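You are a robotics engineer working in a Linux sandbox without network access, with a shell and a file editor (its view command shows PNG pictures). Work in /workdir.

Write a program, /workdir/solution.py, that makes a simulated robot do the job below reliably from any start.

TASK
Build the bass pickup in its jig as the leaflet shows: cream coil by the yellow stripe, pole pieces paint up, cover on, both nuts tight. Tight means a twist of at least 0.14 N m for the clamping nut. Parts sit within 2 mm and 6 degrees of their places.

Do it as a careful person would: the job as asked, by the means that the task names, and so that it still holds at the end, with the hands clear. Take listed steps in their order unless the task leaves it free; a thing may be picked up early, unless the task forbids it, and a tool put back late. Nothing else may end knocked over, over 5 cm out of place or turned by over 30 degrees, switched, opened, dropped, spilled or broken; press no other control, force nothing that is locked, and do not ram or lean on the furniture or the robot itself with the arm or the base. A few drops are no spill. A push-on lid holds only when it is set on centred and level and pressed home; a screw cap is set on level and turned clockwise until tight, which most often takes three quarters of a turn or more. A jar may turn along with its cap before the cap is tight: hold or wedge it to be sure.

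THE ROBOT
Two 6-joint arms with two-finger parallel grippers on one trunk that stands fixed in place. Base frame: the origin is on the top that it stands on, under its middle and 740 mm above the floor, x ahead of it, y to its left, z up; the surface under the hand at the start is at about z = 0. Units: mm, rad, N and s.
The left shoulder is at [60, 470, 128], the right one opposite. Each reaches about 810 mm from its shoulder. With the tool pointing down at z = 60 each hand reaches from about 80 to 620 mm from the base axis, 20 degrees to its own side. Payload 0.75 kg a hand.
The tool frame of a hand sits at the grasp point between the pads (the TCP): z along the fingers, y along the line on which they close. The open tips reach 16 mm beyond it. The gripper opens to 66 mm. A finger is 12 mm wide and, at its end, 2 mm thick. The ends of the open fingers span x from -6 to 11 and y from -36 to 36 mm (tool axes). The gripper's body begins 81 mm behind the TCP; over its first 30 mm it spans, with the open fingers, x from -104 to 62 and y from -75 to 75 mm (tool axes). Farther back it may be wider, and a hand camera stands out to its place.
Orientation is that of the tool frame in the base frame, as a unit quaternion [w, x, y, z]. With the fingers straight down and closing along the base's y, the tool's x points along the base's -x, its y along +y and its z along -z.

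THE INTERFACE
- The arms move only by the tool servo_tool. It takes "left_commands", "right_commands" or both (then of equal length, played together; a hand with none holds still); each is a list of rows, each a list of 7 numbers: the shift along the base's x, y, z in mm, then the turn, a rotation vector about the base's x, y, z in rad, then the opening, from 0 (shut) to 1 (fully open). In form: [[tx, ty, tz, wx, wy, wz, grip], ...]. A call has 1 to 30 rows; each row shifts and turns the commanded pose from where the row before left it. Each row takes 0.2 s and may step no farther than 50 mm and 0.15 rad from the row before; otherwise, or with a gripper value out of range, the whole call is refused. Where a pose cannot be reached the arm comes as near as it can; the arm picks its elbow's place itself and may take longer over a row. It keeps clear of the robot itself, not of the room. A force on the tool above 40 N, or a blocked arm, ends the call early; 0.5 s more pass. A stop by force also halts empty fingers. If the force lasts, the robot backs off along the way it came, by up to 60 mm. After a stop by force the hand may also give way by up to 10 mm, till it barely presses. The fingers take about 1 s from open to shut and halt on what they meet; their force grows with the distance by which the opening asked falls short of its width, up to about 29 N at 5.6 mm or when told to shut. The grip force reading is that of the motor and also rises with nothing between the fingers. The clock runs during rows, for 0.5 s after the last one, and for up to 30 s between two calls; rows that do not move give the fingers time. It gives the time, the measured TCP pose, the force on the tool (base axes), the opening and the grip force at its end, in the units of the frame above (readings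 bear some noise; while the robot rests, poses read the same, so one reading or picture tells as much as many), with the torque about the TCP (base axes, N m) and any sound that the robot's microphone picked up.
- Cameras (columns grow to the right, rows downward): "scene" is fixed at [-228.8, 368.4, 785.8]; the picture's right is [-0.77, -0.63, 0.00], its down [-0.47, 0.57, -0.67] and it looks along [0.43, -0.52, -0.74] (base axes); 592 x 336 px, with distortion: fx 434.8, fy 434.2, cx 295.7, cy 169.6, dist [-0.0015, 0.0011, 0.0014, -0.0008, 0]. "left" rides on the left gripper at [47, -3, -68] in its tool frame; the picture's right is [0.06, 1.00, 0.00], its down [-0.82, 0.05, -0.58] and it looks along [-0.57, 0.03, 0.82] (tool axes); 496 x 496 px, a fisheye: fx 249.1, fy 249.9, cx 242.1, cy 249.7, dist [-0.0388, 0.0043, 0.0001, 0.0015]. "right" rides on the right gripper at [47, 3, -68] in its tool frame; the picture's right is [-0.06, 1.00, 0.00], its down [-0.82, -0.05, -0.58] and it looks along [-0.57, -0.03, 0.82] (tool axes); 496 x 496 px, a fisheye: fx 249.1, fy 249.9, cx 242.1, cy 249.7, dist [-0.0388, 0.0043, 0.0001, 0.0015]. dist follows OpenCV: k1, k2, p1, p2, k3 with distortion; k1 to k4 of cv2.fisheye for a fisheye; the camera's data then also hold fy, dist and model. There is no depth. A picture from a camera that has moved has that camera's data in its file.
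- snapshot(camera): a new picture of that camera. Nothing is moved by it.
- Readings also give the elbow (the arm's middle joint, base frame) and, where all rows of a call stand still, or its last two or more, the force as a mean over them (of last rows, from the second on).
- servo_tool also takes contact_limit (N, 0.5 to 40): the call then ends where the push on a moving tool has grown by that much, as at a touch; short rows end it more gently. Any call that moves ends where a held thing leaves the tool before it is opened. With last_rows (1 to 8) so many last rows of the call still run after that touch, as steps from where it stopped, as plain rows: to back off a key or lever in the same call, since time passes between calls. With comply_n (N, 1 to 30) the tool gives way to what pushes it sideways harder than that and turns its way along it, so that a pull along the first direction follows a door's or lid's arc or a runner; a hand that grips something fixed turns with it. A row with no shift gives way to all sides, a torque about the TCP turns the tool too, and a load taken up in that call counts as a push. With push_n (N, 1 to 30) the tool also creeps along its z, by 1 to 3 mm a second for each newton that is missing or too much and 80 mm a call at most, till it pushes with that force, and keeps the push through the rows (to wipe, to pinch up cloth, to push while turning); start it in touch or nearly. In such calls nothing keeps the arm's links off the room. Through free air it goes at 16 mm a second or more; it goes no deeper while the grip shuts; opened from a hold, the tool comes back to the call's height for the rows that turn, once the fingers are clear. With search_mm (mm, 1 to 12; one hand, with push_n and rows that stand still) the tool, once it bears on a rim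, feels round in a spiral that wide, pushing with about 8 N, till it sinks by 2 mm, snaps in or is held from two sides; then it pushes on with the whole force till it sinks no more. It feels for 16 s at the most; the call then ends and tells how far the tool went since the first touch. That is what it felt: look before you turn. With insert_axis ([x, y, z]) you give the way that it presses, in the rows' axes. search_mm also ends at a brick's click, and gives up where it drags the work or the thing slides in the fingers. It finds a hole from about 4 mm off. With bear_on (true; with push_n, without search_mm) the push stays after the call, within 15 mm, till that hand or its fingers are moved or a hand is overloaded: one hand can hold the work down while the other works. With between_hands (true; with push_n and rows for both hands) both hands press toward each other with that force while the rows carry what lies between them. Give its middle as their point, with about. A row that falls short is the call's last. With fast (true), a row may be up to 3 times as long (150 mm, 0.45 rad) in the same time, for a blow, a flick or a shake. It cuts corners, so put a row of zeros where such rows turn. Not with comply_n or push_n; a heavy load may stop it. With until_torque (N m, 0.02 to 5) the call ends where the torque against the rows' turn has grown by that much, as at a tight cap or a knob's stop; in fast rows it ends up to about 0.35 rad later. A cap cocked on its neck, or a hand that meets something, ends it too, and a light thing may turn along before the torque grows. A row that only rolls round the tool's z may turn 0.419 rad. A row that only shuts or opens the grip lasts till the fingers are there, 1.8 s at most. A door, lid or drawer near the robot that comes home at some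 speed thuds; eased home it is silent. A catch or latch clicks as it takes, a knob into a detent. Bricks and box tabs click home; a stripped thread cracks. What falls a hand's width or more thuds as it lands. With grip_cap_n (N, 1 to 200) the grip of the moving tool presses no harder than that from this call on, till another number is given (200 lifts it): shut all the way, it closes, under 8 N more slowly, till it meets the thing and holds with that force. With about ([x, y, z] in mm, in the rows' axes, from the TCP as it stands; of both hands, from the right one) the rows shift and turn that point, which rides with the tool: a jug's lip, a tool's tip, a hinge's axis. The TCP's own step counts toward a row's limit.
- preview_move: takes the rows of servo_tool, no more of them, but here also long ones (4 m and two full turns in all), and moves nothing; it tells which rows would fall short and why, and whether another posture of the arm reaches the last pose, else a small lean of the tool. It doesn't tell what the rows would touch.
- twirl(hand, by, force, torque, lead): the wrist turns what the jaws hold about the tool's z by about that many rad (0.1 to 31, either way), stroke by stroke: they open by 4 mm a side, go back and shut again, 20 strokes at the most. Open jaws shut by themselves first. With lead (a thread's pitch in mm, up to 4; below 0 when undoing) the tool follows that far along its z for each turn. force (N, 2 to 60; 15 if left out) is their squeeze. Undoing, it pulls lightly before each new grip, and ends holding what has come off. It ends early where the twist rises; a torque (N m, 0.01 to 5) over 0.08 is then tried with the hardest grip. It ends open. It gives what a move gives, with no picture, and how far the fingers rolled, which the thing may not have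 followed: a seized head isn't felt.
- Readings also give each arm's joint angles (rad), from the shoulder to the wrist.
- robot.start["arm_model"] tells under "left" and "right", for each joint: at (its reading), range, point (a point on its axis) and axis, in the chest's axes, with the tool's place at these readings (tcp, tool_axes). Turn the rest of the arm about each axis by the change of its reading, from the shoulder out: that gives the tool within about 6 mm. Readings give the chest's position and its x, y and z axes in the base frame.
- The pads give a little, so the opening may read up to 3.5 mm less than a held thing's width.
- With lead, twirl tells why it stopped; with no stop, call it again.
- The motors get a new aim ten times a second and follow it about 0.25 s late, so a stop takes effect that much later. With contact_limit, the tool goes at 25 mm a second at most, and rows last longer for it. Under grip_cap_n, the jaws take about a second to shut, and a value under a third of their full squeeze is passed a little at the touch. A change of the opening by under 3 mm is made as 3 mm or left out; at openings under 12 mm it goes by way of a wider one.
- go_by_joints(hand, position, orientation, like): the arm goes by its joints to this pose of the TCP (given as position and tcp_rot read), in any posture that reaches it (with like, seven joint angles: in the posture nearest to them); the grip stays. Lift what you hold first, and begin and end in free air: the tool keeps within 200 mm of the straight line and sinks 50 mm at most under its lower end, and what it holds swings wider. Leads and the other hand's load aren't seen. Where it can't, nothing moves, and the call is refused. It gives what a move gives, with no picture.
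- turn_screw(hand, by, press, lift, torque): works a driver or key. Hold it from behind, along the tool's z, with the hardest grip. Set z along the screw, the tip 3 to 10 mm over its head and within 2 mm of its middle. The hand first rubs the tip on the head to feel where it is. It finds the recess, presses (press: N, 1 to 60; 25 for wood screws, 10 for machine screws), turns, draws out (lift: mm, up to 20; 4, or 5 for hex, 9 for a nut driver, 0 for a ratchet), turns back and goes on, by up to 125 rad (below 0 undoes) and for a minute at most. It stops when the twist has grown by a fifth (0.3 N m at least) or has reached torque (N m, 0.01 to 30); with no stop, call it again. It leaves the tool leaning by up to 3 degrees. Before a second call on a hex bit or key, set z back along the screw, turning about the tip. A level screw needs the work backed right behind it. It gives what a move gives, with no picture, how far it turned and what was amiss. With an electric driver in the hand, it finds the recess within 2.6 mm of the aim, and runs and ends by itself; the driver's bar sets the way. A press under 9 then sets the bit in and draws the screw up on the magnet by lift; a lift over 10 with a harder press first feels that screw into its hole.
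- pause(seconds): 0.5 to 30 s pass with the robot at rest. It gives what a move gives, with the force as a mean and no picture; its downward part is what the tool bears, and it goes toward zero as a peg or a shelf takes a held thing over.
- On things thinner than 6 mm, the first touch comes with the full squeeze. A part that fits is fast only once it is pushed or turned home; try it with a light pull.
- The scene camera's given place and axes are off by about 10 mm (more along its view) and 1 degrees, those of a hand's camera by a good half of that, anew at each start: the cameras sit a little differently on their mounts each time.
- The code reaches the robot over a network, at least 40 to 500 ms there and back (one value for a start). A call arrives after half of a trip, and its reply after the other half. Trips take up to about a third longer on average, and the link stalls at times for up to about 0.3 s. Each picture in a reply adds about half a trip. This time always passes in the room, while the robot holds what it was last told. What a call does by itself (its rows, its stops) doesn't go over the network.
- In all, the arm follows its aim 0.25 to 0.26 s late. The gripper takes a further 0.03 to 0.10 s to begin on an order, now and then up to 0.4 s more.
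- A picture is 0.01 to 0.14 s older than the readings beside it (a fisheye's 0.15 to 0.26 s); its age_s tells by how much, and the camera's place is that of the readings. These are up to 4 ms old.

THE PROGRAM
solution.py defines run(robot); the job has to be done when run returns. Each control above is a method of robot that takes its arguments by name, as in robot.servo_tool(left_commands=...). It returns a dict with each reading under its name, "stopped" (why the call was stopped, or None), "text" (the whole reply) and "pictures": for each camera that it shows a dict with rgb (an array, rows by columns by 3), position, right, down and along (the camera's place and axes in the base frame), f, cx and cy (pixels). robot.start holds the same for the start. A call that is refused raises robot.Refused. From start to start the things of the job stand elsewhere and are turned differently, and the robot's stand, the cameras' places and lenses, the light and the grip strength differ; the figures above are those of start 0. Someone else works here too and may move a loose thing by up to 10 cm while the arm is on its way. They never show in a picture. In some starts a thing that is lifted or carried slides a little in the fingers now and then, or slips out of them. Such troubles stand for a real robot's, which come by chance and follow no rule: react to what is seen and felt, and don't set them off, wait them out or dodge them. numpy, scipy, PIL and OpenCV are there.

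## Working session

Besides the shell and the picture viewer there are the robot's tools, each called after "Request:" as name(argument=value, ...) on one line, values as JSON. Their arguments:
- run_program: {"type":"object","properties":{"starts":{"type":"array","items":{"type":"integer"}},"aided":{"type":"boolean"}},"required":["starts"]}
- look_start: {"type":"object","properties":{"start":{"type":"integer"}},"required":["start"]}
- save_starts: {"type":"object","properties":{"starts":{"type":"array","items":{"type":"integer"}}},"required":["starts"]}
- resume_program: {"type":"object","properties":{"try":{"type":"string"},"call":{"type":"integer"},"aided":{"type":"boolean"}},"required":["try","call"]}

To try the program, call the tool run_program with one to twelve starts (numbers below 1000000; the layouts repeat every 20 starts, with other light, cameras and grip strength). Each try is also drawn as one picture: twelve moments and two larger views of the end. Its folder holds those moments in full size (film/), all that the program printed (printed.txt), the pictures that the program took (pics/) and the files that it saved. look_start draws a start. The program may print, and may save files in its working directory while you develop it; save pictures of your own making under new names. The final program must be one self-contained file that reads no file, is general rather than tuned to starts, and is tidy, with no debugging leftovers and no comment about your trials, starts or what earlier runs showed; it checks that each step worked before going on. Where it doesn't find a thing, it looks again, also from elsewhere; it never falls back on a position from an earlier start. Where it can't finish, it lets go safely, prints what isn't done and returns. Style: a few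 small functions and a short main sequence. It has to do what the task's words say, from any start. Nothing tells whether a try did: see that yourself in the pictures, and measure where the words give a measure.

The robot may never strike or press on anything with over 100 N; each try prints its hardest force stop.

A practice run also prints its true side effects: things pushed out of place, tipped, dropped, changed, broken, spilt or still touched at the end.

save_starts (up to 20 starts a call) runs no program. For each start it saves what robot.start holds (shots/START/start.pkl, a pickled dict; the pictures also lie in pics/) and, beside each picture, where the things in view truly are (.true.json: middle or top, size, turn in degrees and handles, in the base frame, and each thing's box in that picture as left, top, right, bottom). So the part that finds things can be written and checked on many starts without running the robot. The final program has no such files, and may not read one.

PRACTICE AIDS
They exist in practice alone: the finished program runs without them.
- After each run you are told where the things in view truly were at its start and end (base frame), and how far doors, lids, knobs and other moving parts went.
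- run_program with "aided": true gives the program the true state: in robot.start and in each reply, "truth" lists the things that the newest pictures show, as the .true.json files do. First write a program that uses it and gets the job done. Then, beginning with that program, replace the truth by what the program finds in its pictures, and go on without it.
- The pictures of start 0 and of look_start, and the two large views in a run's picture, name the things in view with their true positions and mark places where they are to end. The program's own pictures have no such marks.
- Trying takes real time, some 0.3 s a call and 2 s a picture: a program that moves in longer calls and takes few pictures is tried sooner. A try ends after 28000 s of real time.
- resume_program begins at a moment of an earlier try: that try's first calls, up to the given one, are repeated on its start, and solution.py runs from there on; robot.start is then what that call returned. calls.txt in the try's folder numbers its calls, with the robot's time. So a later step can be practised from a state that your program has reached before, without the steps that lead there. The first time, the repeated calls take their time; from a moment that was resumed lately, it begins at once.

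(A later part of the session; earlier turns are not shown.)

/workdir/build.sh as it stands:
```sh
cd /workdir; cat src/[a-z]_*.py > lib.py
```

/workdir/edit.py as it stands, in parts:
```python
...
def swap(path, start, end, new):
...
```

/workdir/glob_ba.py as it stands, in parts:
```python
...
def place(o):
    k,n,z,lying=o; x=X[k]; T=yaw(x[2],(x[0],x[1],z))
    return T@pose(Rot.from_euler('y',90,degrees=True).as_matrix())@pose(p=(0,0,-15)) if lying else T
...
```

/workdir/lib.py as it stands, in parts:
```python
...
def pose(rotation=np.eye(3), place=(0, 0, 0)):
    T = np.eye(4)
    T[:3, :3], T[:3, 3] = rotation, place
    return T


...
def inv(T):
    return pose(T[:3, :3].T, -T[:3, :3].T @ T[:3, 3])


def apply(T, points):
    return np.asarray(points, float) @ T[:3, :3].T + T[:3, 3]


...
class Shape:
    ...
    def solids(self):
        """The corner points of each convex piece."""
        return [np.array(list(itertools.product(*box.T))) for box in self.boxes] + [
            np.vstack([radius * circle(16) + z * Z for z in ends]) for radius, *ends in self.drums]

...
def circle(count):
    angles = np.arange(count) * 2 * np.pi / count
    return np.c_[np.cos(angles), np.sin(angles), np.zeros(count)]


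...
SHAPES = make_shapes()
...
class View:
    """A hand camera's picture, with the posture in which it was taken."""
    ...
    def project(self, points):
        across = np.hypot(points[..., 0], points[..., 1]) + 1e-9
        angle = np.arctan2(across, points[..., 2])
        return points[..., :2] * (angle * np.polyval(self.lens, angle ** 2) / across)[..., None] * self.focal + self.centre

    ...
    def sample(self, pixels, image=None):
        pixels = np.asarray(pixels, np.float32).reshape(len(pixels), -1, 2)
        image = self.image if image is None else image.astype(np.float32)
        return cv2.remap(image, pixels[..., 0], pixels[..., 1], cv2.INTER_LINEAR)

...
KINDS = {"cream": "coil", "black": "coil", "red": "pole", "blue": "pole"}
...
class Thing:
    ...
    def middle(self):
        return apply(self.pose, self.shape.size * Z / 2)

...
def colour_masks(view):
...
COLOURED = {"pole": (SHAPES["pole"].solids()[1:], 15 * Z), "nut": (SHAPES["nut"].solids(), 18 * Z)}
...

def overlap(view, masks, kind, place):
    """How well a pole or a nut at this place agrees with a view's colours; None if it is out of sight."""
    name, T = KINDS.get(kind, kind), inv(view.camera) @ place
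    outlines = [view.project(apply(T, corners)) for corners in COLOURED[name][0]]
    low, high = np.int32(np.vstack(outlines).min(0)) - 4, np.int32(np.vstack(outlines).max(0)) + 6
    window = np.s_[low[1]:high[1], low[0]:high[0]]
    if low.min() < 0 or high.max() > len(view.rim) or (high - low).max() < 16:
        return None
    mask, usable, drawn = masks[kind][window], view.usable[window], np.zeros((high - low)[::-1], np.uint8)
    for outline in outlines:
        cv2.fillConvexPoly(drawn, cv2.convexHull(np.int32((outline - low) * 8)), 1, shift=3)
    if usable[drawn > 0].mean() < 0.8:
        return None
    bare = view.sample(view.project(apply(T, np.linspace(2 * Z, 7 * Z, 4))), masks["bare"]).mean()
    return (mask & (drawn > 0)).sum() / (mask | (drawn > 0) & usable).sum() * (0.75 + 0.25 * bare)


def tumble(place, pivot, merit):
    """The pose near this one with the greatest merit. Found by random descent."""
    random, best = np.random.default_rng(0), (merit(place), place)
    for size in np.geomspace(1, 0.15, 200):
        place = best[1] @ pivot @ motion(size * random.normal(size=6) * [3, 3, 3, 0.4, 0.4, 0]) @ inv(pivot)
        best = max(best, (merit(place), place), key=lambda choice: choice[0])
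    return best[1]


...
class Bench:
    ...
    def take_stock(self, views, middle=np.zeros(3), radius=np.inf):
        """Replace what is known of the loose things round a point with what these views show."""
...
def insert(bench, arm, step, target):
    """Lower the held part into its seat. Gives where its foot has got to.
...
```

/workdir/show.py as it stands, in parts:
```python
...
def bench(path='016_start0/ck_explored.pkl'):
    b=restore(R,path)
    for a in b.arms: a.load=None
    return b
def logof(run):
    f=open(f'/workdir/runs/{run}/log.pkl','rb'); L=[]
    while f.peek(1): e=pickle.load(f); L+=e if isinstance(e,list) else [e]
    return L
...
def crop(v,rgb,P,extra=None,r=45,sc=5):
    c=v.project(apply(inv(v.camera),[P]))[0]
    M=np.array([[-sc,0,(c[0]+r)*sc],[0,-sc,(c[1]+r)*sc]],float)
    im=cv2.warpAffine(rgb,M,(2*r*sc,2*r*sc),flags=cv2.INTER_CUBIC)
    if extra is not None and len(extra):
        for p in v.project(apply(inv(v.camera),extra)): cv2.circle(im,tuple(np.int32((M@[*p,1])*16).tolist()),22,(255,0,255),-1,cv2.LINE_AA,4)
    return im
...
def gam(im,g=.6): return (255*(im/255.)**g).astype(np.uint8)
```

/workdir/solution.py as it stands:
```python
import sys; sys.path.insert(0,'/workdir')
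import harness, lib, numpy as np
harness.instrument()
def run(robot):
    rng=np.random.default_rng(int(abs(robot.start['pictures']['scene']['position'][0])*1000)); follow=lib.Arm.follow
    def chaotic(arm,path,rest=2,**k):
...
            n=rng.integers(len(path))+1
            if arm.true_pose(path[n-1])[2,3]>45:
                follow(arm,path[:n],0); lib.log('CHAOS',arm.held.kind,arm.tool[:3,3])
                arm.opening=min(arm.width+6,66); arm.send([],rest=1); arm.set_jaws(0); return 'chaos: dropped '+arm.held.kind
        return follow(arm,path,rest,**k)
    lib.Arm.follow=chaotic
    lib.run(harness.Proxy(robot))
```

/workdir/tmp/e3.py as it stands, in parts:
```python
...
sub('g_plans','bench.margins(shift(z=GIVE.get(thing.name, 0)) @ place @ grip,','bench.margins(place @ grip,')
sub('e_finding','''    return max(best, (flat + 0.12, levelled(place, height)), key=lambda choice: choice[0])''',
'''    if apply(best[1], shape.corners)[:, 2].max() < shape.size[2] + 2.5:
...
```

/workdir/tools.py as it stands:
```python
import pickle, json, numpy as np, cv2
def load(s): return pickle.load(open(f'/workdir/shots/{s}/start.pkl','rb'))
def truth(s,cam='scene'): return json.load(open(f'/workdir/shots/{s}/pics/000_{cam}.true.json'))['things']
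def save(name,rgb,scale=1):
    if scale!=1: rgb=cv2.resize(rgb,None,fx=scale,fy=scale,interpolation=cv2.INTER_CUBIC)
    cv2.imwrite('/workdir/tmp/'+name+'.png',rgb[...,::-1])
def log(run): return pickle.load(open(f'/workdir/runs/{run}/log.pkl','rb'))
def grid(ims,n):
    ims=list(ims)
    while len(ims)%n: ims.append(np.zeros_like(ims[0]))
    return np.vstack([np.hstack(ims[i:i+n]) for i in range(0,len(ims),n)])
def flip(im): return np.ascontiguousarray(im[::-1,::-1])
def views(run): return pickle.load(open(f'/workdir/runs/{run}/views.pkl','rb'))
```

```bash
cd /workdir; sed -n 250,480p src/h_handling.py; cat src/i_main.py; cat final.py
```

```text
def nip_up(arm):
    """Turn on in small steps past a whole flat of the head, so that the nut takes all the twist that the pads can give.

    Gives the greatest twist read (N m)."""
    start, leads, twists = arm.tool @ shift(PAD_MIDDLE), arm.leads(arm.q).mean(0), [0]
    for angle in np.linspace(0, np.degrees(NIP), 9)[1:]:
        if arm.send([arm.nearby(start @ turn(Z, angle) @ shift(-PAD_MIDDLE)) + leads]):
            break
        twists.append(twist(arm))
        drift = (arm.tool @ shift(PAD_MIDDLE) - start)[:3, 3]
        log("    ", twists[-1], drift, arm.width)
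        if twists[-1] > 2 * SNUG or np.linalg.norm(drift) > 3.5 or arm.tool[2, 3] < TURNING_HEIGHT - 2.5:
            break
    log("  nip", np.array(twists), arm.tool[:3, 3], arm.width)
    return max(twists)


def run_down(bench, arm, stud, most, raised=0):
    """Turn a nut down its stud, stroke by stroke, by about so many rad. Gives whether it met resistance before that."""
    (first, last), turned, stopped = roll_span(bench, arm), 0, False
    if last - first < NIP:
        raise Trouble("there is no room for turning the nut")
    while turned < most and not stopped:
        grip_head(arm, [*stud[:2], TURNING_HEIGHT + raised * (turned < 14)], first)
        while arm.roll < last - 0.2 and not stopped:
            stopped = wind(arm, min(last - arm.roll, 1.6), TURNING_HEIGHT, until_torque=0.08) or twist(arm) > SNUG
        turned += arm.roll - first
        log("  stroke", round(turned, 1), arm.tool[:3, 3], twist(arm), arm.width, bool(stopped), arm.reply[arm.hand + "_ft_force"])
    return bool(stopped)


def tighten(bench, step):
    """Turn a nut on till it is tight."""
    (arm, stud), peaks = bench.studs[step.seat[1, 3]], [0]
    bench.use(arm)
    arm.opening = HEAD + 10
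    poses = [shift(*stud[:2], TURNING_HEIGHT) @ turn(Z, angle) @ DOWN for angle in range(0, 360, 30)]
    T = max(poses, key=lambda T: (arm.posture(T) is not None, bench.margins(T, arm.opening)[1:].min()))
    bench.travel(arm, bench.above(arm, T))
    arm.settle(T, within=1, tries=3)
    last = roll_span(bench, arm)[1]
    while len(peaks) < 12 and (peaks[-1] >= SNUG or run_down(bench, arm, stud, 45)):
        grip_head(arm, [*stud[:2], TURNING_HEIGHT + 0.7], min(arm.roll, last - NIP), PAD_MIDDLE)
        peaks.append(nip_up(arm))
        if sum(peak >= TIGHT for peak in peaks) >= 2 or min(peaks[-5:]) >= SNUG:
            del bench.studs[step.seat[1, 3]]
            return let_go(bench, arm)
    raise Trouble("the nut does not get tight")


# ------------------------------------------------------------------ building

Step = collections.namedtuple("Step", "kind seat base entry")


def make_steps():
    """The leaflet's steps: the part, its seat in the jig, what carries it, and how high above its seat it first meets that."""
    deck = BLOCK_TOP + PLATE_TOP
    sides = {"cream": -COIL_X, "black": COIL_X}
    return ([Step("plate", shift(z=BLOCK_TOP), ["jig"], STUD_TOP - BLOCK_TOP)]
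            + [Step(coil, shift(x, 0, deck), ["plate"], 7) for coil, x in sides.items()]
            + [Step(paint, shift(sides[coil], y, deck), [coil], COIL_TOP) for paint, coil in (("blue", "black"), ("red", "cream"))
               for y in HOLE_YS]
            + [Step("cover", shift(z=deck), ["jig", "cream", "black"], STUD_TOP - deck)]
            + [Step("nut", shift(0, end * STUD_Y, THREAD_TOP), ["jig"], STUD_TOP - THREAD_TOP) for end in BOTH])


def sight_seat(bench, view, step):
    """How the seat, as this view shows it, lies off the place where it is expected: a list of one, or of none."""
    for guide in [thing for thing in bench.things if thing.done and thing.name in ("jig", "plate", "coil")]:
        fit = refit(bench, view, guide, guide.pose, JIG_PLAY)
        log("jig", guide.kind, fit, guide.pose)
        if fit.count >= 20 and fit.score >= 0.6:
            break
    else:
        return []
    drift, offsets = fit.pose @ inv(guide.pose), []
    for thing in bench.things:
        if thing is bench.jig and "jig" in step.base:
            offsets.append(between(thing.pose @ step.seat, drift @ thing.pose @ step.seat))
        elif thing.done and thing.kind in step.base:
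            fit = refit(bench, view, thing, drift @ thing.pose, BUILT_IN, (4, 3, 2, 2))
            log("base", thing.kind, fit, drift @ thing.pose)
            carried = (fit.pose if fit.score > 0.55 and fit.count > 25 else drift @ thing.pose) @ inv(thing.pose)
            offsets.append(between(bench.jig.pose @ step.seat, carried @ bench.jig.pose @ step.seat))
    return [np.mean(offsets, 0)]


def aim(bench, arm, step, target):
    """Bring the held part right over its seat. Gives the tool pose at which it is seated."""
    wide, offsets = arm.held.shape.size[0] > 40, []
    for sides in ((82, 68, 50), (-82, -68, -50)) if wide else ((0,),):
        poses = [bench.above(arm, target @ shift(side) @ inv(arm.load)) for side in sides]
        for T in [T for T in poses if not wide or arm.posture(T) is not None and bench.margins(T, arm.width).min() > 1][:1]:
            bench.travel(arm, T)
            arm.send([], rest=2)
            offsets += sight_seat(bench, look_with_load(bench, arm), step)
    seat = displaced(target, np.mean(offsets or [np.zeros(6)], 0))
    bench.travel(arm, bench.above(arm, seat @ inv(arm.load)))
    arm.settle(shift(z=step.entry + 4) @ seat @ inv(arm.load), within=0.6, tries=2)
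    view = look_with_load(bench, arm)
    offsets = offsets if wide else sight_seat(bench, view, step) or offsets
    if not offsets:
        raise Trouble("the jig can't be made out")
    return displaced(target, np.mean(offsets, 0)) @ inv(arm.load)


def insert(bench, arm, step, target):
    """Lower the held part into its seat. Gives where its foot has got to.

    Where it is held up on the rim, the height of that touch tells how far it sticks out, which corrects the next aim.
    A pole that binds in its hole is not drawn back, as it would lift the coil; it drops home when it is let go."""
    for stirs in (1, 2, 3, 4):
        T = aim(bench, arm, step, target)
        line_up(arm, shift(z=step.entry) @ T)
        height = dip(arm, shift(z=step.entry) @ T, stirs)
        if height < SUNK:
            T[:2, 3] = arm.tool[:2, 3]
            if lower(arm, T, -2.5) < 3.5 or arm.held.name == "pole":
                return apply(T @ arm.load, np.zeros(3))
        else:
            arm.taken = arm.load @ shift(z=BLOCKED - height)
        bench.rise(arm)
    raise Trouble(f"the {arm.held.name} would not go into its seat")


def choose(bench, step):
    """The part that serves a step best, and its next move."""
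    parts = [thing for thing in bench.things if thing.kind == step.kind and not thing.done]
    for group in ([part for part in parts if bench.jig.covers(part.middle, 0)], [part for part in parts if part.upright], parts):
        plans = [(part, next_move(bench, part, bench.jig.pose @ step.seat)) for part in group]
        part, plan = min(plans, key=lambda option: option[1].cost, default=(None, NO_MOVE))
        if plan.arm is not None:
            break
    if part is None:
        raise Trouble(f"no {step.kind} part is in sight")
    return part, plan


def fetch(bench, step):
    """Get a part for this step into a hand, the right way up. Gives the move that seats it."""
    for _ in range(5):
        part, plan = choose(bench, step)
        if not part.upright or plan.arm is None or bench.jig.covers(part.middle, 0):
            bench.inspect(part.middle, 25)
            part, plan = choose(bench, step)
        if plan.arm is None:
            log("DRAG", step.kind, part.middle, part.pose[:3, 2])
            drag(bench, part)
            bench.inspect(part.middle, 80)
            continue
        log("FETCH", step.kind, plan.arm.hand, round(plan.cost, 1), part.middle, part.pose[:3, 2], "to", plan.target[:3, 3], "lean", round(np.degrees(np.arccos(-(plan.source @ plan.grip)[2, 2]))))
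        take(bench, part, plan)
        if bench.jig.covers(plan.target[:3, 3], 0):
            return plan
        put_down(bench, plan.arm, plan.target)
    raise Trouble(f"the {step.kind} part could not be brought into a good position")


def sits(bench, arm, part):
    """Whether the hand's camera shows a part at its pose in the jig."""
    view = bench.look(arm)
    jig = refit(bench, view, bench.jig, bench.jig.pose, JIG_PLAY)
    seat = jig.pose @ inv(bench.jig.pose) @ part.pose
    fit = refit(bench, view, part, seat, SEATED[part.name in ROUND], (5, 3, 2, 2))
    off = np.abs(apply(fit.pose, part.shape.corners) - apply(seat, part.shape.corners)).max(0)
    log("seated", part.kind, fit, seat)
    log("   off", off, "jig", jig.score, jig.count, overlap(view, colour_masks(view), part.kind, fit.pose) if part.name in ROUND else "")
    if part.name in ROUND:
        return fit.score > 0.5 and (off < [2.5, 2.5, 6]).all() and (overlap(view, colour_masks(view), part.kind, fit.pose) or 0) > 0.5
    return fit.score > 0.65 and (off < [2, 2, 2.8]).all()


def seat_taken(bench, arm, part):
    """Whether a part sits at its pose in the jig, as seen from above and from several sides."""
    bench.use(arm)
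    arm.opening = opening_for(part, turn(Z, 90))
    poses = [bench.above(arm, shift(*part.middle) @ turn(Z, angle) @ DOWN) for angle in (0, 60, -60, 120, -120)]
    for T in [T for T in poses if bench.safe(arm, T)][:3]:
        bench.travel(arm, T)
        arm.send([], rest=3)
        if sits(bench, arm, part):
            return True
    return False


def check_coil(bench, arm, step):
    """Make sure that a pole's coil has stayed in its seat. If it hasn't, it and its poles count as loose again."""
    coil = next(thing for thing in bench.things if thing.kind in step.base)
    if refit(bench, bench.look(arm), coil, coil.pose, SETTLED).score < 0.45 and not seat_taken(bench, arm, coil):
        bench.things = [thing for thing in bench.things if thing.kind not in (coil.kind, step.kind)]
        raise Trouble("the coil has come out of its seat")


def clear_seat(bench, part):
    """Take loose things of other kinds off a part's seat."""
    for thing in [thing for thing in bench.things if not thing.done and thing.kind != part.kind and part.covers(thing.middle, 5)]:
        plan = best_move(bench, thing, alike(thing, thing.pose), [thing.pose], (0, 135))
        if plan.arm is not None:
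            take(bench, thing, plan)
            unload(bench, plan.arm)


def build(bench, step):
    """Put one part into its seat, unless it has got there in a try before. Nuts are left loose."""
    part = Thing(step.kind, bench.jig.pose @ step.seat)
    arm, foot = bench.nearest(part.middle), part.pose[:3, 3]
    if not (bench.mishaps and seat_taken(bench, arm, part)):
        clear_seat(bench, part)
        plan = fetch(bench, step)
        arm, carried = plan.arm, plan.arm.held
        foot = insert(bench, arm, step, plan.target)
        if part.name == "nut":
            arm.held, carried.pose = None, part.pose
            run_down(bench, arm, foot, LOOSE, raised=2)
            part.pose = shift(z=-3) @ part.pose
        let_go(bench, arm)
        bench.things.remove(carried)
        if not (sits(bench, arm, part) or seat_taken(bench, arm, part)):
            raise Trouble(f"the {part.name} does not sit in its place")
    bench.things = [thing for thing in bench.things if not part.same(thing)] + [part]
    part.done = True
    if part.name == "pole":
        check_coil(bench, arm, step)
    if part.name == "nut":
        bench.studs[step.seat[1, 3]] = arm, foot


# ------------------------------------------------------------- the whole job

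SLANTS = (0, 40, -40, 80, -80, 20, -20)  # how the cameras are turned for searching after each mishap in a row (degrees)


def open_jobs(bench):
    """What is still to do, in the leaflet's order. The nuts are tightened once both are on."""
    def built(step):
        return any(thing.done and Thing(step.kind, bench.jig.pose @ step.seat).same(thing) for thing in bench.things)

    steps = make_steps()
    return ([(build, step) for step in steps if not built(step)]
            + [(tighten, step) for step in steps[:-3:-1] if not built(step) or step.seat[1, 3] in bench.studs])


def title(action, step):
    return f"{'tighten' if action is tighten else 'fit'} a {step.kind} {KINDS.get(step.kind, '')}".strip()


def recover(bench, step):
    """After a mishap: empty the hand and look round the spot; everywhere, if the part is missing or mishaps go on."""
    unload(bench, bench.working)
    bench.inspect(bench.working.tool[:3, 3], 130)
    if len(bench.mishaps) > 3 or sum(thing.kind == step.kind for thing in bench.things) < COUNTS.get(step.kind, 1):
        bench.search(SLANTS[len(bench.mishaps) - 1])


def attempt(bench, action, step):
    """Try one job, and keep count of the mishaps in a row."""
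    try:
        if bench.mishaps:
            recover(bench, step)
        action(bench, step)
        bench.mishaps = []
    except Trouble as trouble:
        print(f"Mishap on trying to {title(action, step)}:", trouble)
        log("TROUBLE", trouble)
        bench.mishaps.append(bench.working.tool)


def assemble(bench):
    """Work through the jobs till all are done or one of them keeps failing."""
    for _ in range(80):
        if open_jobs(bench) and len(bench.mishaps) <= len(SLANTS):
            attempt(bench, *open_jobs(bench)[0])


def withdraw(bench):
    """Let go of whatever is held and take both hands away from the work."""
    for action in (lambda: holding(bench.working) and unload(bench, bench.working), lambda: let_go(bench, bench.working),
                   lambda: bench.park(bench.working)):
        try:
            action()
        except Trouble as trouble:
            print("While withdrawing:", trouble)


def run(robot):
    bench = Bench(robot)
    try:
        bench.explore()
        assemble(bench)
    except Trouble as trouble:
        print("Could not begin:", trouble)
    withdraw(bench)
    if open_jobs(bench):
        print("Not done:", ", ".join(title(*job) for job in open_jobs(bench)))
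"""Make the self-contained solution from the sources: drop the dev log."""
import glob,re,ast
text=''.join(open(f).read() for f in sorted(glob.glob('/workdir/src/[a-z]_*.py')) if not f.endswith('a_log.py'))
lines=[l for l in text.split('\n') if not re.match(r'\s*log\(',l)]
text='\n'.join(lines); ast.parse(text); assert not re.search(r'(?<![\w.])log\(',text)
open('/workdir/solution.py','w').write(text); print(len(lines),'lines')
```

```bash
cd /workdir; python final.py; cat show.py stock_test.py harness.py res.sh dev_main.py chaos_main.py edit.py; ls runs | tail -15
```

```text
1794 lines
import sys
from harness import *
from tools import save,grid,flip
from off import overlay
class R: start=None; Refused=Exception
def bench(path='016_start0/ck_explored.pkl'):
    b=restore(R,path)
    for a in b.arms: a.load=None
    return b
def logof(run):
    f=open(f'/workdir/runs/{run}/log.pkl','rb'); L=[]
    while f.peek(1): e=pickle.load(f); L+=e if isinstance(e,list) else [e]
    return L
if __name__=='__main__':
    L=logof(sys.argv[1]); idx=[int(i) for i in sys.argv[2].split(',')]; ims=[]
    for i in idx:
        im=flip(L[i]['pic']['rgb']); cv2.putText(im,f"{i} {L[i]['tag']}",(4,16),0,.55,(255,255,0),1,cv2.LINE_AA); ims.append(im)
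    save('s',grid(ims,min(3,len(ims))))
def crop(v,rgb,P,extra=None,r=45,sc=5):
    c=v.project(apply(inv(v.camera),[P]))[0]
    M=np.array([[-sc,0,(c[0]+r)*sc],[0,-sc,(c[1]+r)*sc]],float)
    im=cv2.warpAffine(rgb,M,(2*r*sc,2*r*sc),flags=cv2.INTER_CUBIC)
    if extra is not None and len(extra):
        for p in v.project(apply(inv(v.camera),extra)): cv2.circle(im,tuple(np.int32((M@[*p,1])*16).tolist()),22,(255,0,255),-1,cv2.LINE_AA,4)
    return im
def shown(v,shape,T):
    eye=apply(inv(T),v.camera[:3,3]); P,_=shape.edges(eye); return apply(T,P[~shape.hides(eye,P)])
def gam(im,g=.6): return (255*(im/255.)**g).astype(np.uint8)
from show import *
import glob,time,sys,re
lib.log=lambda *a: LINES.append(a)
def explore_views(run):
    b=bench(run+'/ck_explored.pkl'); n=b.robot.n; f=open(f'runs/{run}/log.pkl','rb'); views=[]
    while f.peek(1):
        e=pickle.load(f)
        if int(e['tag'])>=n: break
        a=b.arms[e['hand']=='right']; a.q=e['q']; a.width=e['width']; views.append(View(a,e['pic']))
    return b,views
if __name__=='__main__':
  for run in sys.argv[1:]:
    run=run.replace('runs/',''); b,views=explore_views(run); old=b.things; b.ground=Ground(); b.things=[b.jig]; LINES.clear()
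    near=views[:-4]; b.ground.add(near,{v:colour_masks(v) for v in near},[b.jig])
    t0=time.time(); b.take_stock(views); s=''
    for k in ("rack", "plate", "cover", "cream", "black"):
        o=[t for t in old if t.kind==k]; n=[t for t in b.things if t.kind==k]
        sc=max([l[3] for l in LINES if l[1]==k],default=0)
        s+=f" {k} {sc:.2f} "+(('%.1f'%np.linalg.norm(o[0].middle-n[0].middle)+('' if n[0].pose[2,2]>0.99999 else 'T')) if o and n else 'MISSING' if o else 'new' if n else 'NONE')
    print(run,len(views),s,[sum(t.kind==k for t in b.things) for k in COUNTS],f'{time.time()-t0:.0f}s',flush=True)
import sys,time,pickle,os,copy; sys.path.insert(0,'/workdir')
import lib
from lib import *
np.set_printoptions(precision=2,suppress=True,linewidth=200)
USUAL={'taken','time','stopped','text','pictures','truth','chest position','chest axes'}
class Proxy:
    def __init__(s,robot,n=0): s.robot=robot; s.start=robot.start; s.Refused=robot.Refused; s.n=n; s.truth=None; s.last=None
    def __getattr__(s,name):
        f=getattr(s.robot,name)
        def call(**k):
            r=f(**k); s.n+=1; s.truth=r.get('truth',s.truth)
            for key in r:
                if key not in USUAL and not key.startswith(('left_','right_')) and 'joints allow' not in key and 'so far' not in key: log('ODD',s.n,key,str(r[key])[:150])
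            if name=='snapshot': s.last=r
            return r
        return call
def checkpoint(b,name):
    r=b.robot; b.robot=None
    for a in b.arms: a.robot=None
    pickle.dump((b,r.n),open(f'ck_{name}.pkl','wb')); b.robot=r
    for a in b.arms: a.robot=r
    log('checkpoint',name,'call',r.n)
def restore(robot,path):
    b,n=pickle.load(open('/workdir/runs/'+path,'rb')); b.robot=Proxy(robot,n)
    for a in b.arms: a.robot=b.robot
    for a in b.arms: a.clockwise=np.eye(6)[5]*np.sign(a.axes[5]@a.flange[:3,2])
    for t in b.things: t.shape=SHAPES[t.name]
    return b
def describe(b): print(' '.join(f"{t.kind}{'' if t.upright else '~'}{t.middle[:2].round().astype(int).tolist()}".replace(' ','') for t in b.things))
LOG=[]
def keep(b,arm,tag):
    r=b.robot.snapshot(camera=arm.hand); pic=r['pictures'][arm.hand]
    LOG.append(dict(tag=tag,hand=arm.hand,q=arm.q.copy(),width=arm.width,pic=pic,truth=r.get('truth'),errors=arm.errors.copy(),
        grip=arm.load,taken=getattr(arm,'taken',None),held=None if arm.held is None else b.things.index(arm.held),things=[(t.kind,t.pose.copy(),t.done) for t in b.things]))
    pickle.dump(LOG.pop(),open('log.pkl','ab')); keep.n+=1; LINES.append(''); open('log.txt','a').write(f'[{keep.n-1}] '); return View(arm,pic)
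keep.n=0
def relive(b,e):
    a=b.arms[e['hand']=='right']; a.q=e['q']; a.width=e['width']; a.errors=e['errors']; a.load=e['grip']; a.taken=e.get('taken'); b.things=[]
    for k,T,d in e['things']: b.things.append(Thing(k,T)); b.things[-1].done=d
    b.jig=b.things[0]; a.held=None if e['held'] is None else b.things[e['held']]
    return a,View(a,e['pic'])
def six(T):
    d=between(np.eye(4),T); return np.r_[d[:3],np.degrees(d[3:])]
def spy():
    def look(b,arm): return keep(b,arm,f'{b.robot.n}')
    Bench.look=look
def truth_line(T,kind=None):
    return ' '.join(f"{t['name'].replace(' ','_')}{np.round(t['centre']).astype(int).tolist()}t{round(t.get('tilt',0))}".replace(' ','') for t in T or [] if 'centre' in t and (kind is None or kind in t['name']))
def instrument():
    spy(); build,recover,explore,inspect,search=lib.build,lib.recover,Bench.explore,Bench.inspect,Bench.search
    def stock(b): log('STOCK',' '.join(f"{t.kind}{'' if t.upright else '~'}{t.middle.round().astype(int).tolist()}".replace(' ','') for t in b.things if not t.done))
    def b2(b,step):
        build(b,step); checkpoint(b,f"s{sum(t.done for t in b.things)-4}")
    def r2(b,step):
        checkpoint(b,f't{b.robot.n}'); recover(b,step)
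    def e2(b): explore(b); stock(b); checkpoint(b,'explored')
    def i2(b,p,r): inspect(b,p,r); stock(b)
    def s2(b,t): search(b,t); stock(b)
    lib.build,lib.recover,Bench.explore,Bench.inspect,Bench.search=b2,r2,e2,i2,s2
# sh res.sh CHECKPOINT LASTSTEP : go on from a checkpoint till so many parts are built in
cat > /workdir/solution.py <<F
import sys; sys.path.insert(0,'/workdir')
import harness, lib
harness.instrument()
def run(robot):
    b=harness.restore(robot,'$1')
    if '/ck_s' in '$1': b.mishaps=[]
    elif not b.mishaps: b.mishaps=[b.working.tool]
    $3
    while lib.open_jobs(b) and sum(t.done for t in b.things)-3<$2 and len(b.mishaps)<8: lib.attempt(b,*lib.open_jobs(b)[0])
F
import sys; sys.path.insert(0,'/workdir')
import harness, lib
harness.instrument()
def run(robot):
    lib.run(harness.Proxy(robot))
import sys; sys.path.insert(0,'/workdir')
import harness, lib, numpy as np
harness.instrument()
def run(robot):
    rng=np.random.default_rng(int(abs(robot.start['pictures']['scene']['position'][0])*1000)); follow=lib.Arm.follow
    def chaotic(arm,path,rest=2,**k):
        if arm.held is not None and sys._getframe(2).f_code.co_name=='travel' and rng.random()<0.075:
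            n=rng.integers(len(path))+1
            if arm.true_pose(path[n-1])[2,3]>45:
                follow(arm,path[:n],0); lib.log('CHAOS',arm.held.kind,arm.tool[:3,3])
                arm.opening=min(arm.width+6,66); arm.send([],rest=1); arm.set_jaws(0); return 'chaos: dropped '+arm.held.kind
        return follow(arm,path,rest,**k)
    lib.Arm.follow=chaotic
    lib.run(harness.Proxy(robot))
def sub(path, old, new, count=1):
    path='/workdir/src/'+path.removesuffix('.py')+'.py'; s=open(path).read(); assert old in s, (path, old); open(path,'w').write(s.replace(old,new,count))
def swap(path, start, end, new):
    path='/workdir/src/'+path.removesuffix('.py')+'.py'; s=open(path).read(); a=s.index(start); b=s.index(end,a+1) if end else len(s); open(path,'w').write(s[:a]+new+s[b:])
070_start0
071_start7
072_start5
073_start10
073_start11
073_start12
073_start13
073_start14
073_start15
073_start16
073_start17
073_start18
073_start19
073_start8
073_start9
```

```bash
cd /workdir; grep -v "^ \[\|   round\|   flat" runs/073_start8/log.txt | grep -n "CHAOS\|TROUBLE\|STOCK\|checkpoint" | tail -22 | cut -c1-260; cat > tmp/a.py <<'E'
import sys; sys.path.insert(0,'/workdir')
from show import *
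L=logof('073_start8'); b=bench('073_start8/ck_t745.pkl')
ims=[]
for i in list(range(114,132)):
    e=L[i]; a=b.arms[e['hand']=='right']; a.q=e['q']; a.width=e['width']; v=View(a,e['pic'])
    P=np.array([176,-197,10.]); c=apply(inv(v.camera),P)
    if c[2]<0.5*np.linalg.norm(c): continue
    m=colour_masks(v)
    im=crop(v,gam(e['pic']['rgb']),P,r=22,sc=5); mk=crop(v,np.uint8(np.dstack([m['red'],m['bare'],m['bare']*0])*200),P,r=22,sc=5)
    im=np.vstack([im,mk]); cv2.putText(im,f"{i} {np.linalg.norm(c):.0f}",(4,16),0,.55,(255,255,0),1,cv2.LINE_AA); ims.append(im)
save('s',grid(ims,6))
E
python tmp/a.py
```

```text
272:STOCK cover[494,198,10] nut~[335,-146,11] nut~[383,-344,11]
279:TROUBLE no red part is in sight
280:checkpoint t893 call 893
281:[196] [197] [198] [199] STOCK cover[494,198,10] nut~[335,-146,11] nut~[383,-344,11]
282:STOCK cover[494,198,10] nut~[383,-345,11] nut~[334,-146,11]
289:TROUBLE no red part is in sight
290:checkpoint t962 call 962
291:[216] [217] [218] [219] STOCK cover[494,198,10] nut~[383,-345,11] nut~[334,-146,11]
292:STOCK cover[494,198,10] nut~[383,-344,11] nut~[335,-145,11]
299:TROUBLE no red part is in sight
300:checkpoint t1036 call 1036
301:[237] [238] [239] [240] STOCK cover[494,198,10] nut~[383,-344,11] nut~[335,-145,11]
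302:STOCK cover[495,199,10] nut~[334,-146,11] nut~[383,-345,11]
309:TROUBLE no red part is in sight
310:checkpoint t1110 call 1110
311:[258] [259] [260] [261] STOCK cover[495,199,10] nut~[334,-146,11] nut~[383,-345,11]
312:STOCK cover[494,198,10] nut~[335,-146,11] nut~[383,-344,11]
319:TROUBLE no red part is in sight
320:checkpoint t1182 call 1182
321:[279] [280] [281] [282] STOCK cover[494,198,10] nut~[335,-146,11] nut~[383,-344,11]
322:STOCK cover[494,198,10] nut~[383,-345,11] nut~[335,-147,11]
329:TROUBLE no red part is in sight
```

View /workdir/tmp/s.png

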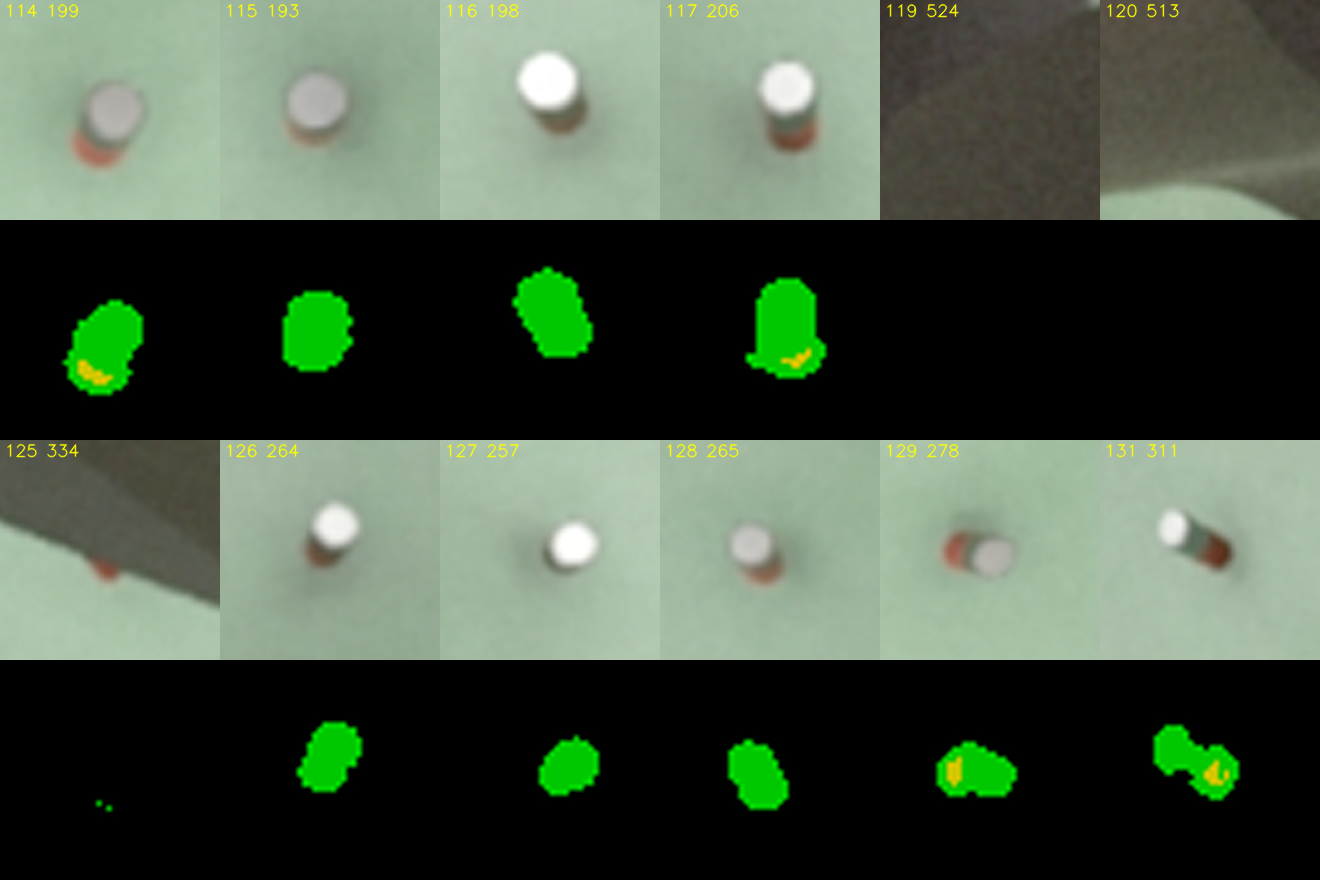

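```bash
cd /workdir; cat > tmp/e.py <<'E'
import sys; sys.path.insert(0,'/workdir')
from edit import *
swap('e_finding','def overlap(','def tumble(','''def overlap(view, masks, kind, place):
    """How well a pole or a nut at this place agrees with a view's colours; None if it is out of sight.

    A pole that stands on its head hides its paint, so it is told by its whole outline and its unpainted foot."""
    name, T = KINDS.get(kind, kind), inv(view.camera) @ place
    on_head = name == "pole" and place[2, 2] < -0.95
    outlines = [view.project(apply(T, corners)) for corners in (SHAPES[name].solids() if on_head else COLOURED[name][0])]
    low, high = np.int32(np.vstack(outlines).min(0)) - 4, np.int32(np.vstack(outlines).max(0)) + 6
    window = np.s_[low[1]:high[1], low[0]:high[0]]
    if low.min() < 0 or high.max() > len(view.rim) or (high - low).max() < 16:
        return None
    mask, usable = masks["bare" if on_head else kind][window], view.usable[window]
    drawn = np.zeros(usable.shape, np.uint8)
    for outline in outlines:
        cv2.fillConvexPoly(drawn, cv2.convexHull(np.int32((outline - low) * 8)), 1, shift=3)
    if usable[drawn > 0].mean() < 0.8:
        return None
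    if on_head:
        foot = 1 - view.sample(view.project(apply(T, 2.5 * circle(4))), masks["red"] | masks["blue"]).mean()
    else:
        foot = 0.75 + 0.25 * view.sample(view.project(apply(T, np.linspace(2 * Z, 7 * Z, 4))), masks["bare"]).mean()
    return (mask & (drawn > 0)).sum() / (mask | (drawn > 0) & usable).sum() * foot


''')
E
python tmp/e.py; sh build.sh; cat > tmp/a.py <<'E'
import sys; sys.path.insert(0,'/workdir')
from show import *
import time
LINES=[]; lib.log=lambda *a: LINES.append(a)
L=logof('073_start8')
def vs(b,idx):
    out=[]
    for i in idx:
        e=L[i]; a=b.arms[e['hand']=='right']; a.q=e['q']; a.width=e['width']; out.append(View(a,e['pic']))
    return out
for idx,args in [(range(114,118),(np.array([176,-197,10.]),130)),(range(118,132),()),(range(200,214),()),(range(220,234),()),(range(241,255),())]:
    b=bench('073_start8/ck_t745.pkl'); LINES.clear(); t=time.time()
    b.take_stock(vs(b,idx),*args)
    print(idx,[(t.kind,t.middle.round(1).tolist(),t.pose[2,2].round(2)) for t in b.things if not t.done],time.time()-t)
    for l in LINES:
        if l[1]=='red': print(l[1:6],l[6][:3,3],l[6][2,2])
E
python tmp/a.py
```

```text
range(114, 118) [('cover', [494.7, 197.7, 9.6], np.float64(1.0)), ('nut', [335.2, -146.1, 10.8], np.float64(0.0)), ('nut', [382.9, -344.0, 10.8], np.float64(0.0)), ('red', [173.4, -195.3, 9.8], np.float64(-1.0))] 0.7070982456207275
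('red', 0, 0, np.float64(0.6927083333333333), np.float64(0.6791316526610645)) [ 269.71 -189.38    3.32] 0.9999999823739294
('red', np.float64(0.12), np.float64(0.12), np.float64(0.6540768879478558), np.float64(0.4697392790315806)) [ 280.78 -198.83   16.9 ] 0.0007377678360493132
('red', np.float64(0.12), np.float64(0.12), np.float64(0.6449465974285131), np.float64(0.4838315318107997)) [ 284.62 -192.76   16.74] 0.0004646349988836353
('red', np.float64(0.12), np.float64(0.12), np.float64(0.6299192528852819), np.float64(0.47728161031854605)) [ 285.01 -188.52   16.61] 0.00012839443205628413
('red', 0.05, 0.05, np.float64(0.6674178403755868), np.float64(0.48385772913816694)) [ 283.66 -192.95   19.13] -0.04431259183958062
('red', np.float64(0.05), np.float64(0.05), np.float64(0.8529306534778491), np.float64(0.5831747366557493)) [ 173.38 -195.34   19.77] -0.9999999708579824
('red', 0.13, 0.13, np.float64(0.8779847808974022), np.float64(0.5953365838026065)) [ 173.86 -195.29   18.91] -0.9994806456182296
range(118, 132) [('cover', [494.7, 197.7, 9.6], np.float64(1.0)), ('red', [382.6, -162.2, 4.5], np.float64(-0.0)), ('nut', [335.2, -146.1, 10.8], np.float64(0.0)), ('nut', [382.9, -344.0, 10.8], np.float64(0.0))] 3.593531608581543
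('red', 0, 0, np.float64(0.6628867795182241), np.float64(0.7710843373493976)) [ 268.98 -187.57    4.  ] 0.9999999386726065
('red', np.float64(0.12), np.float64(0.12), np.float64(0.6231485618004976), np.float64(0.5949367088607594)) [ 280.09 -175.91   16.55] 1.077942448344896e-05
('red', np.float64(0.12), np.float64(0.12), np.float64(0.6298952553017594), np.float64(0.5822784810126582)) [ 278.13 -174.69   16.55] 1.629750955020446e-05
('red', np.float64(0.12), np.float64(0.12), np.float64(0.5801618747506331), np.float64(0.5268817204301075)) [ 284.82 -191.21   16.56] -2.6470281838017773e-05
('red', np.float64(0.12), np.float64(0.12), np.float64(0.5675647209905332), np.float64(0.4666666666666667)) [ 283.66 -193.89   16.55] -1.6377117961087576e-06
('red', np.float64(0.0), np.float64(0.0), np.float64(0.6480399831649831), np.float64(0.85)) [ 373.01 -157.4     4.54] 4.442985844055096e-05
('red', np.float64(0.0), np.float64(0.0), np.float64(0.6972951958530169), np.float64(0.7721518987341772)) [ 376.11 -154.54    4.54] -2.0513310341912597e-05
('red', np.float64(0.0), np.float64(0.0), np.float64(0.6362034273079049), np.float64(0.8354430379746836)) [ 372.77 -157.75    4.56] 4.649184825367632e-05
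('red', np.float64(0.0), np.float64(0.0), np.float64(0.5999781618645174), np.float64(0.5569620253164557)) [ 380.97 -151.75    4.54] 1.1758747480606555e-05
('red', np.float64(0.0), np.float64(0.0), np.float64(0.5405574449820888), np.float64(0.5)) [ 369.94 -164.93    4.54] -6.365718064179998e-05
('red', np.float64(0.05), np.float64(0.05), np.float64(0.6321046687311115), np.float64(0.6962025316455697)) [ 173.58 -191.47   19.99] -0.9999999992787403
('red', np.float64(0.05), np.float64(0.05), np.float64(0.6664915341339391), np.float64(0.8461538461538461)) [ 172.26 -192.79   20.04] -0.9999999880692544
range(200, 214) [('cover', [494.1, 197.9, 9.5], np.float64(1.0)), ('red', [173.8, -195.7, 10.0], np.float64(-1.0)), ('nut', [382.9, -344.8, 10.8], np.float64(-0.0)), ('nut', [335.5, -145.7, 10.8], np.float64(-0.0))] 3.56316876411438
('red', np.float64(0.05), np.float64(0.05), np.float64(0.8036701706386349), np.float64(0.8987341772151899)) [ 173.82 -195.73   20.04] -0.9999999789779188
range(220, 234) [('cover', [494.5, 198.2, 9.5], np.float64(1.0)), ('nut', [383.3, -343.6, 10.8], np.float64(0.0)), ('nut', [335.0, -145.3, 10.8], np.float64(0.0))] 3.1435561180114746
('red', np.float64(0.05), np.float64(0.05), np.float64(0.43104488631516336), np.float64(0.7848101265822784)) [ 178.1  -193.7    19.96] -0.9999999983015351
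range(241, 255) [('cover', [494.6, 198.7, 9.5], np.float64(1.0)), ('red', [173.4, -195.3, 10.0], np.float64(-1.0)), ('nut', [333.6, -145.9, 10.8], np.float64(0.0)), ('nut', [382.6, -344.6, 10.8], np.float64(0.0))] 2.812361240386963
('red', np.float64(0.05), np.float64(0.05), np.float64(0.801629354584211), np.float64(0.7848101265822784)) [ 173.45 -195.31   20.04] -0.9999999885399541
```

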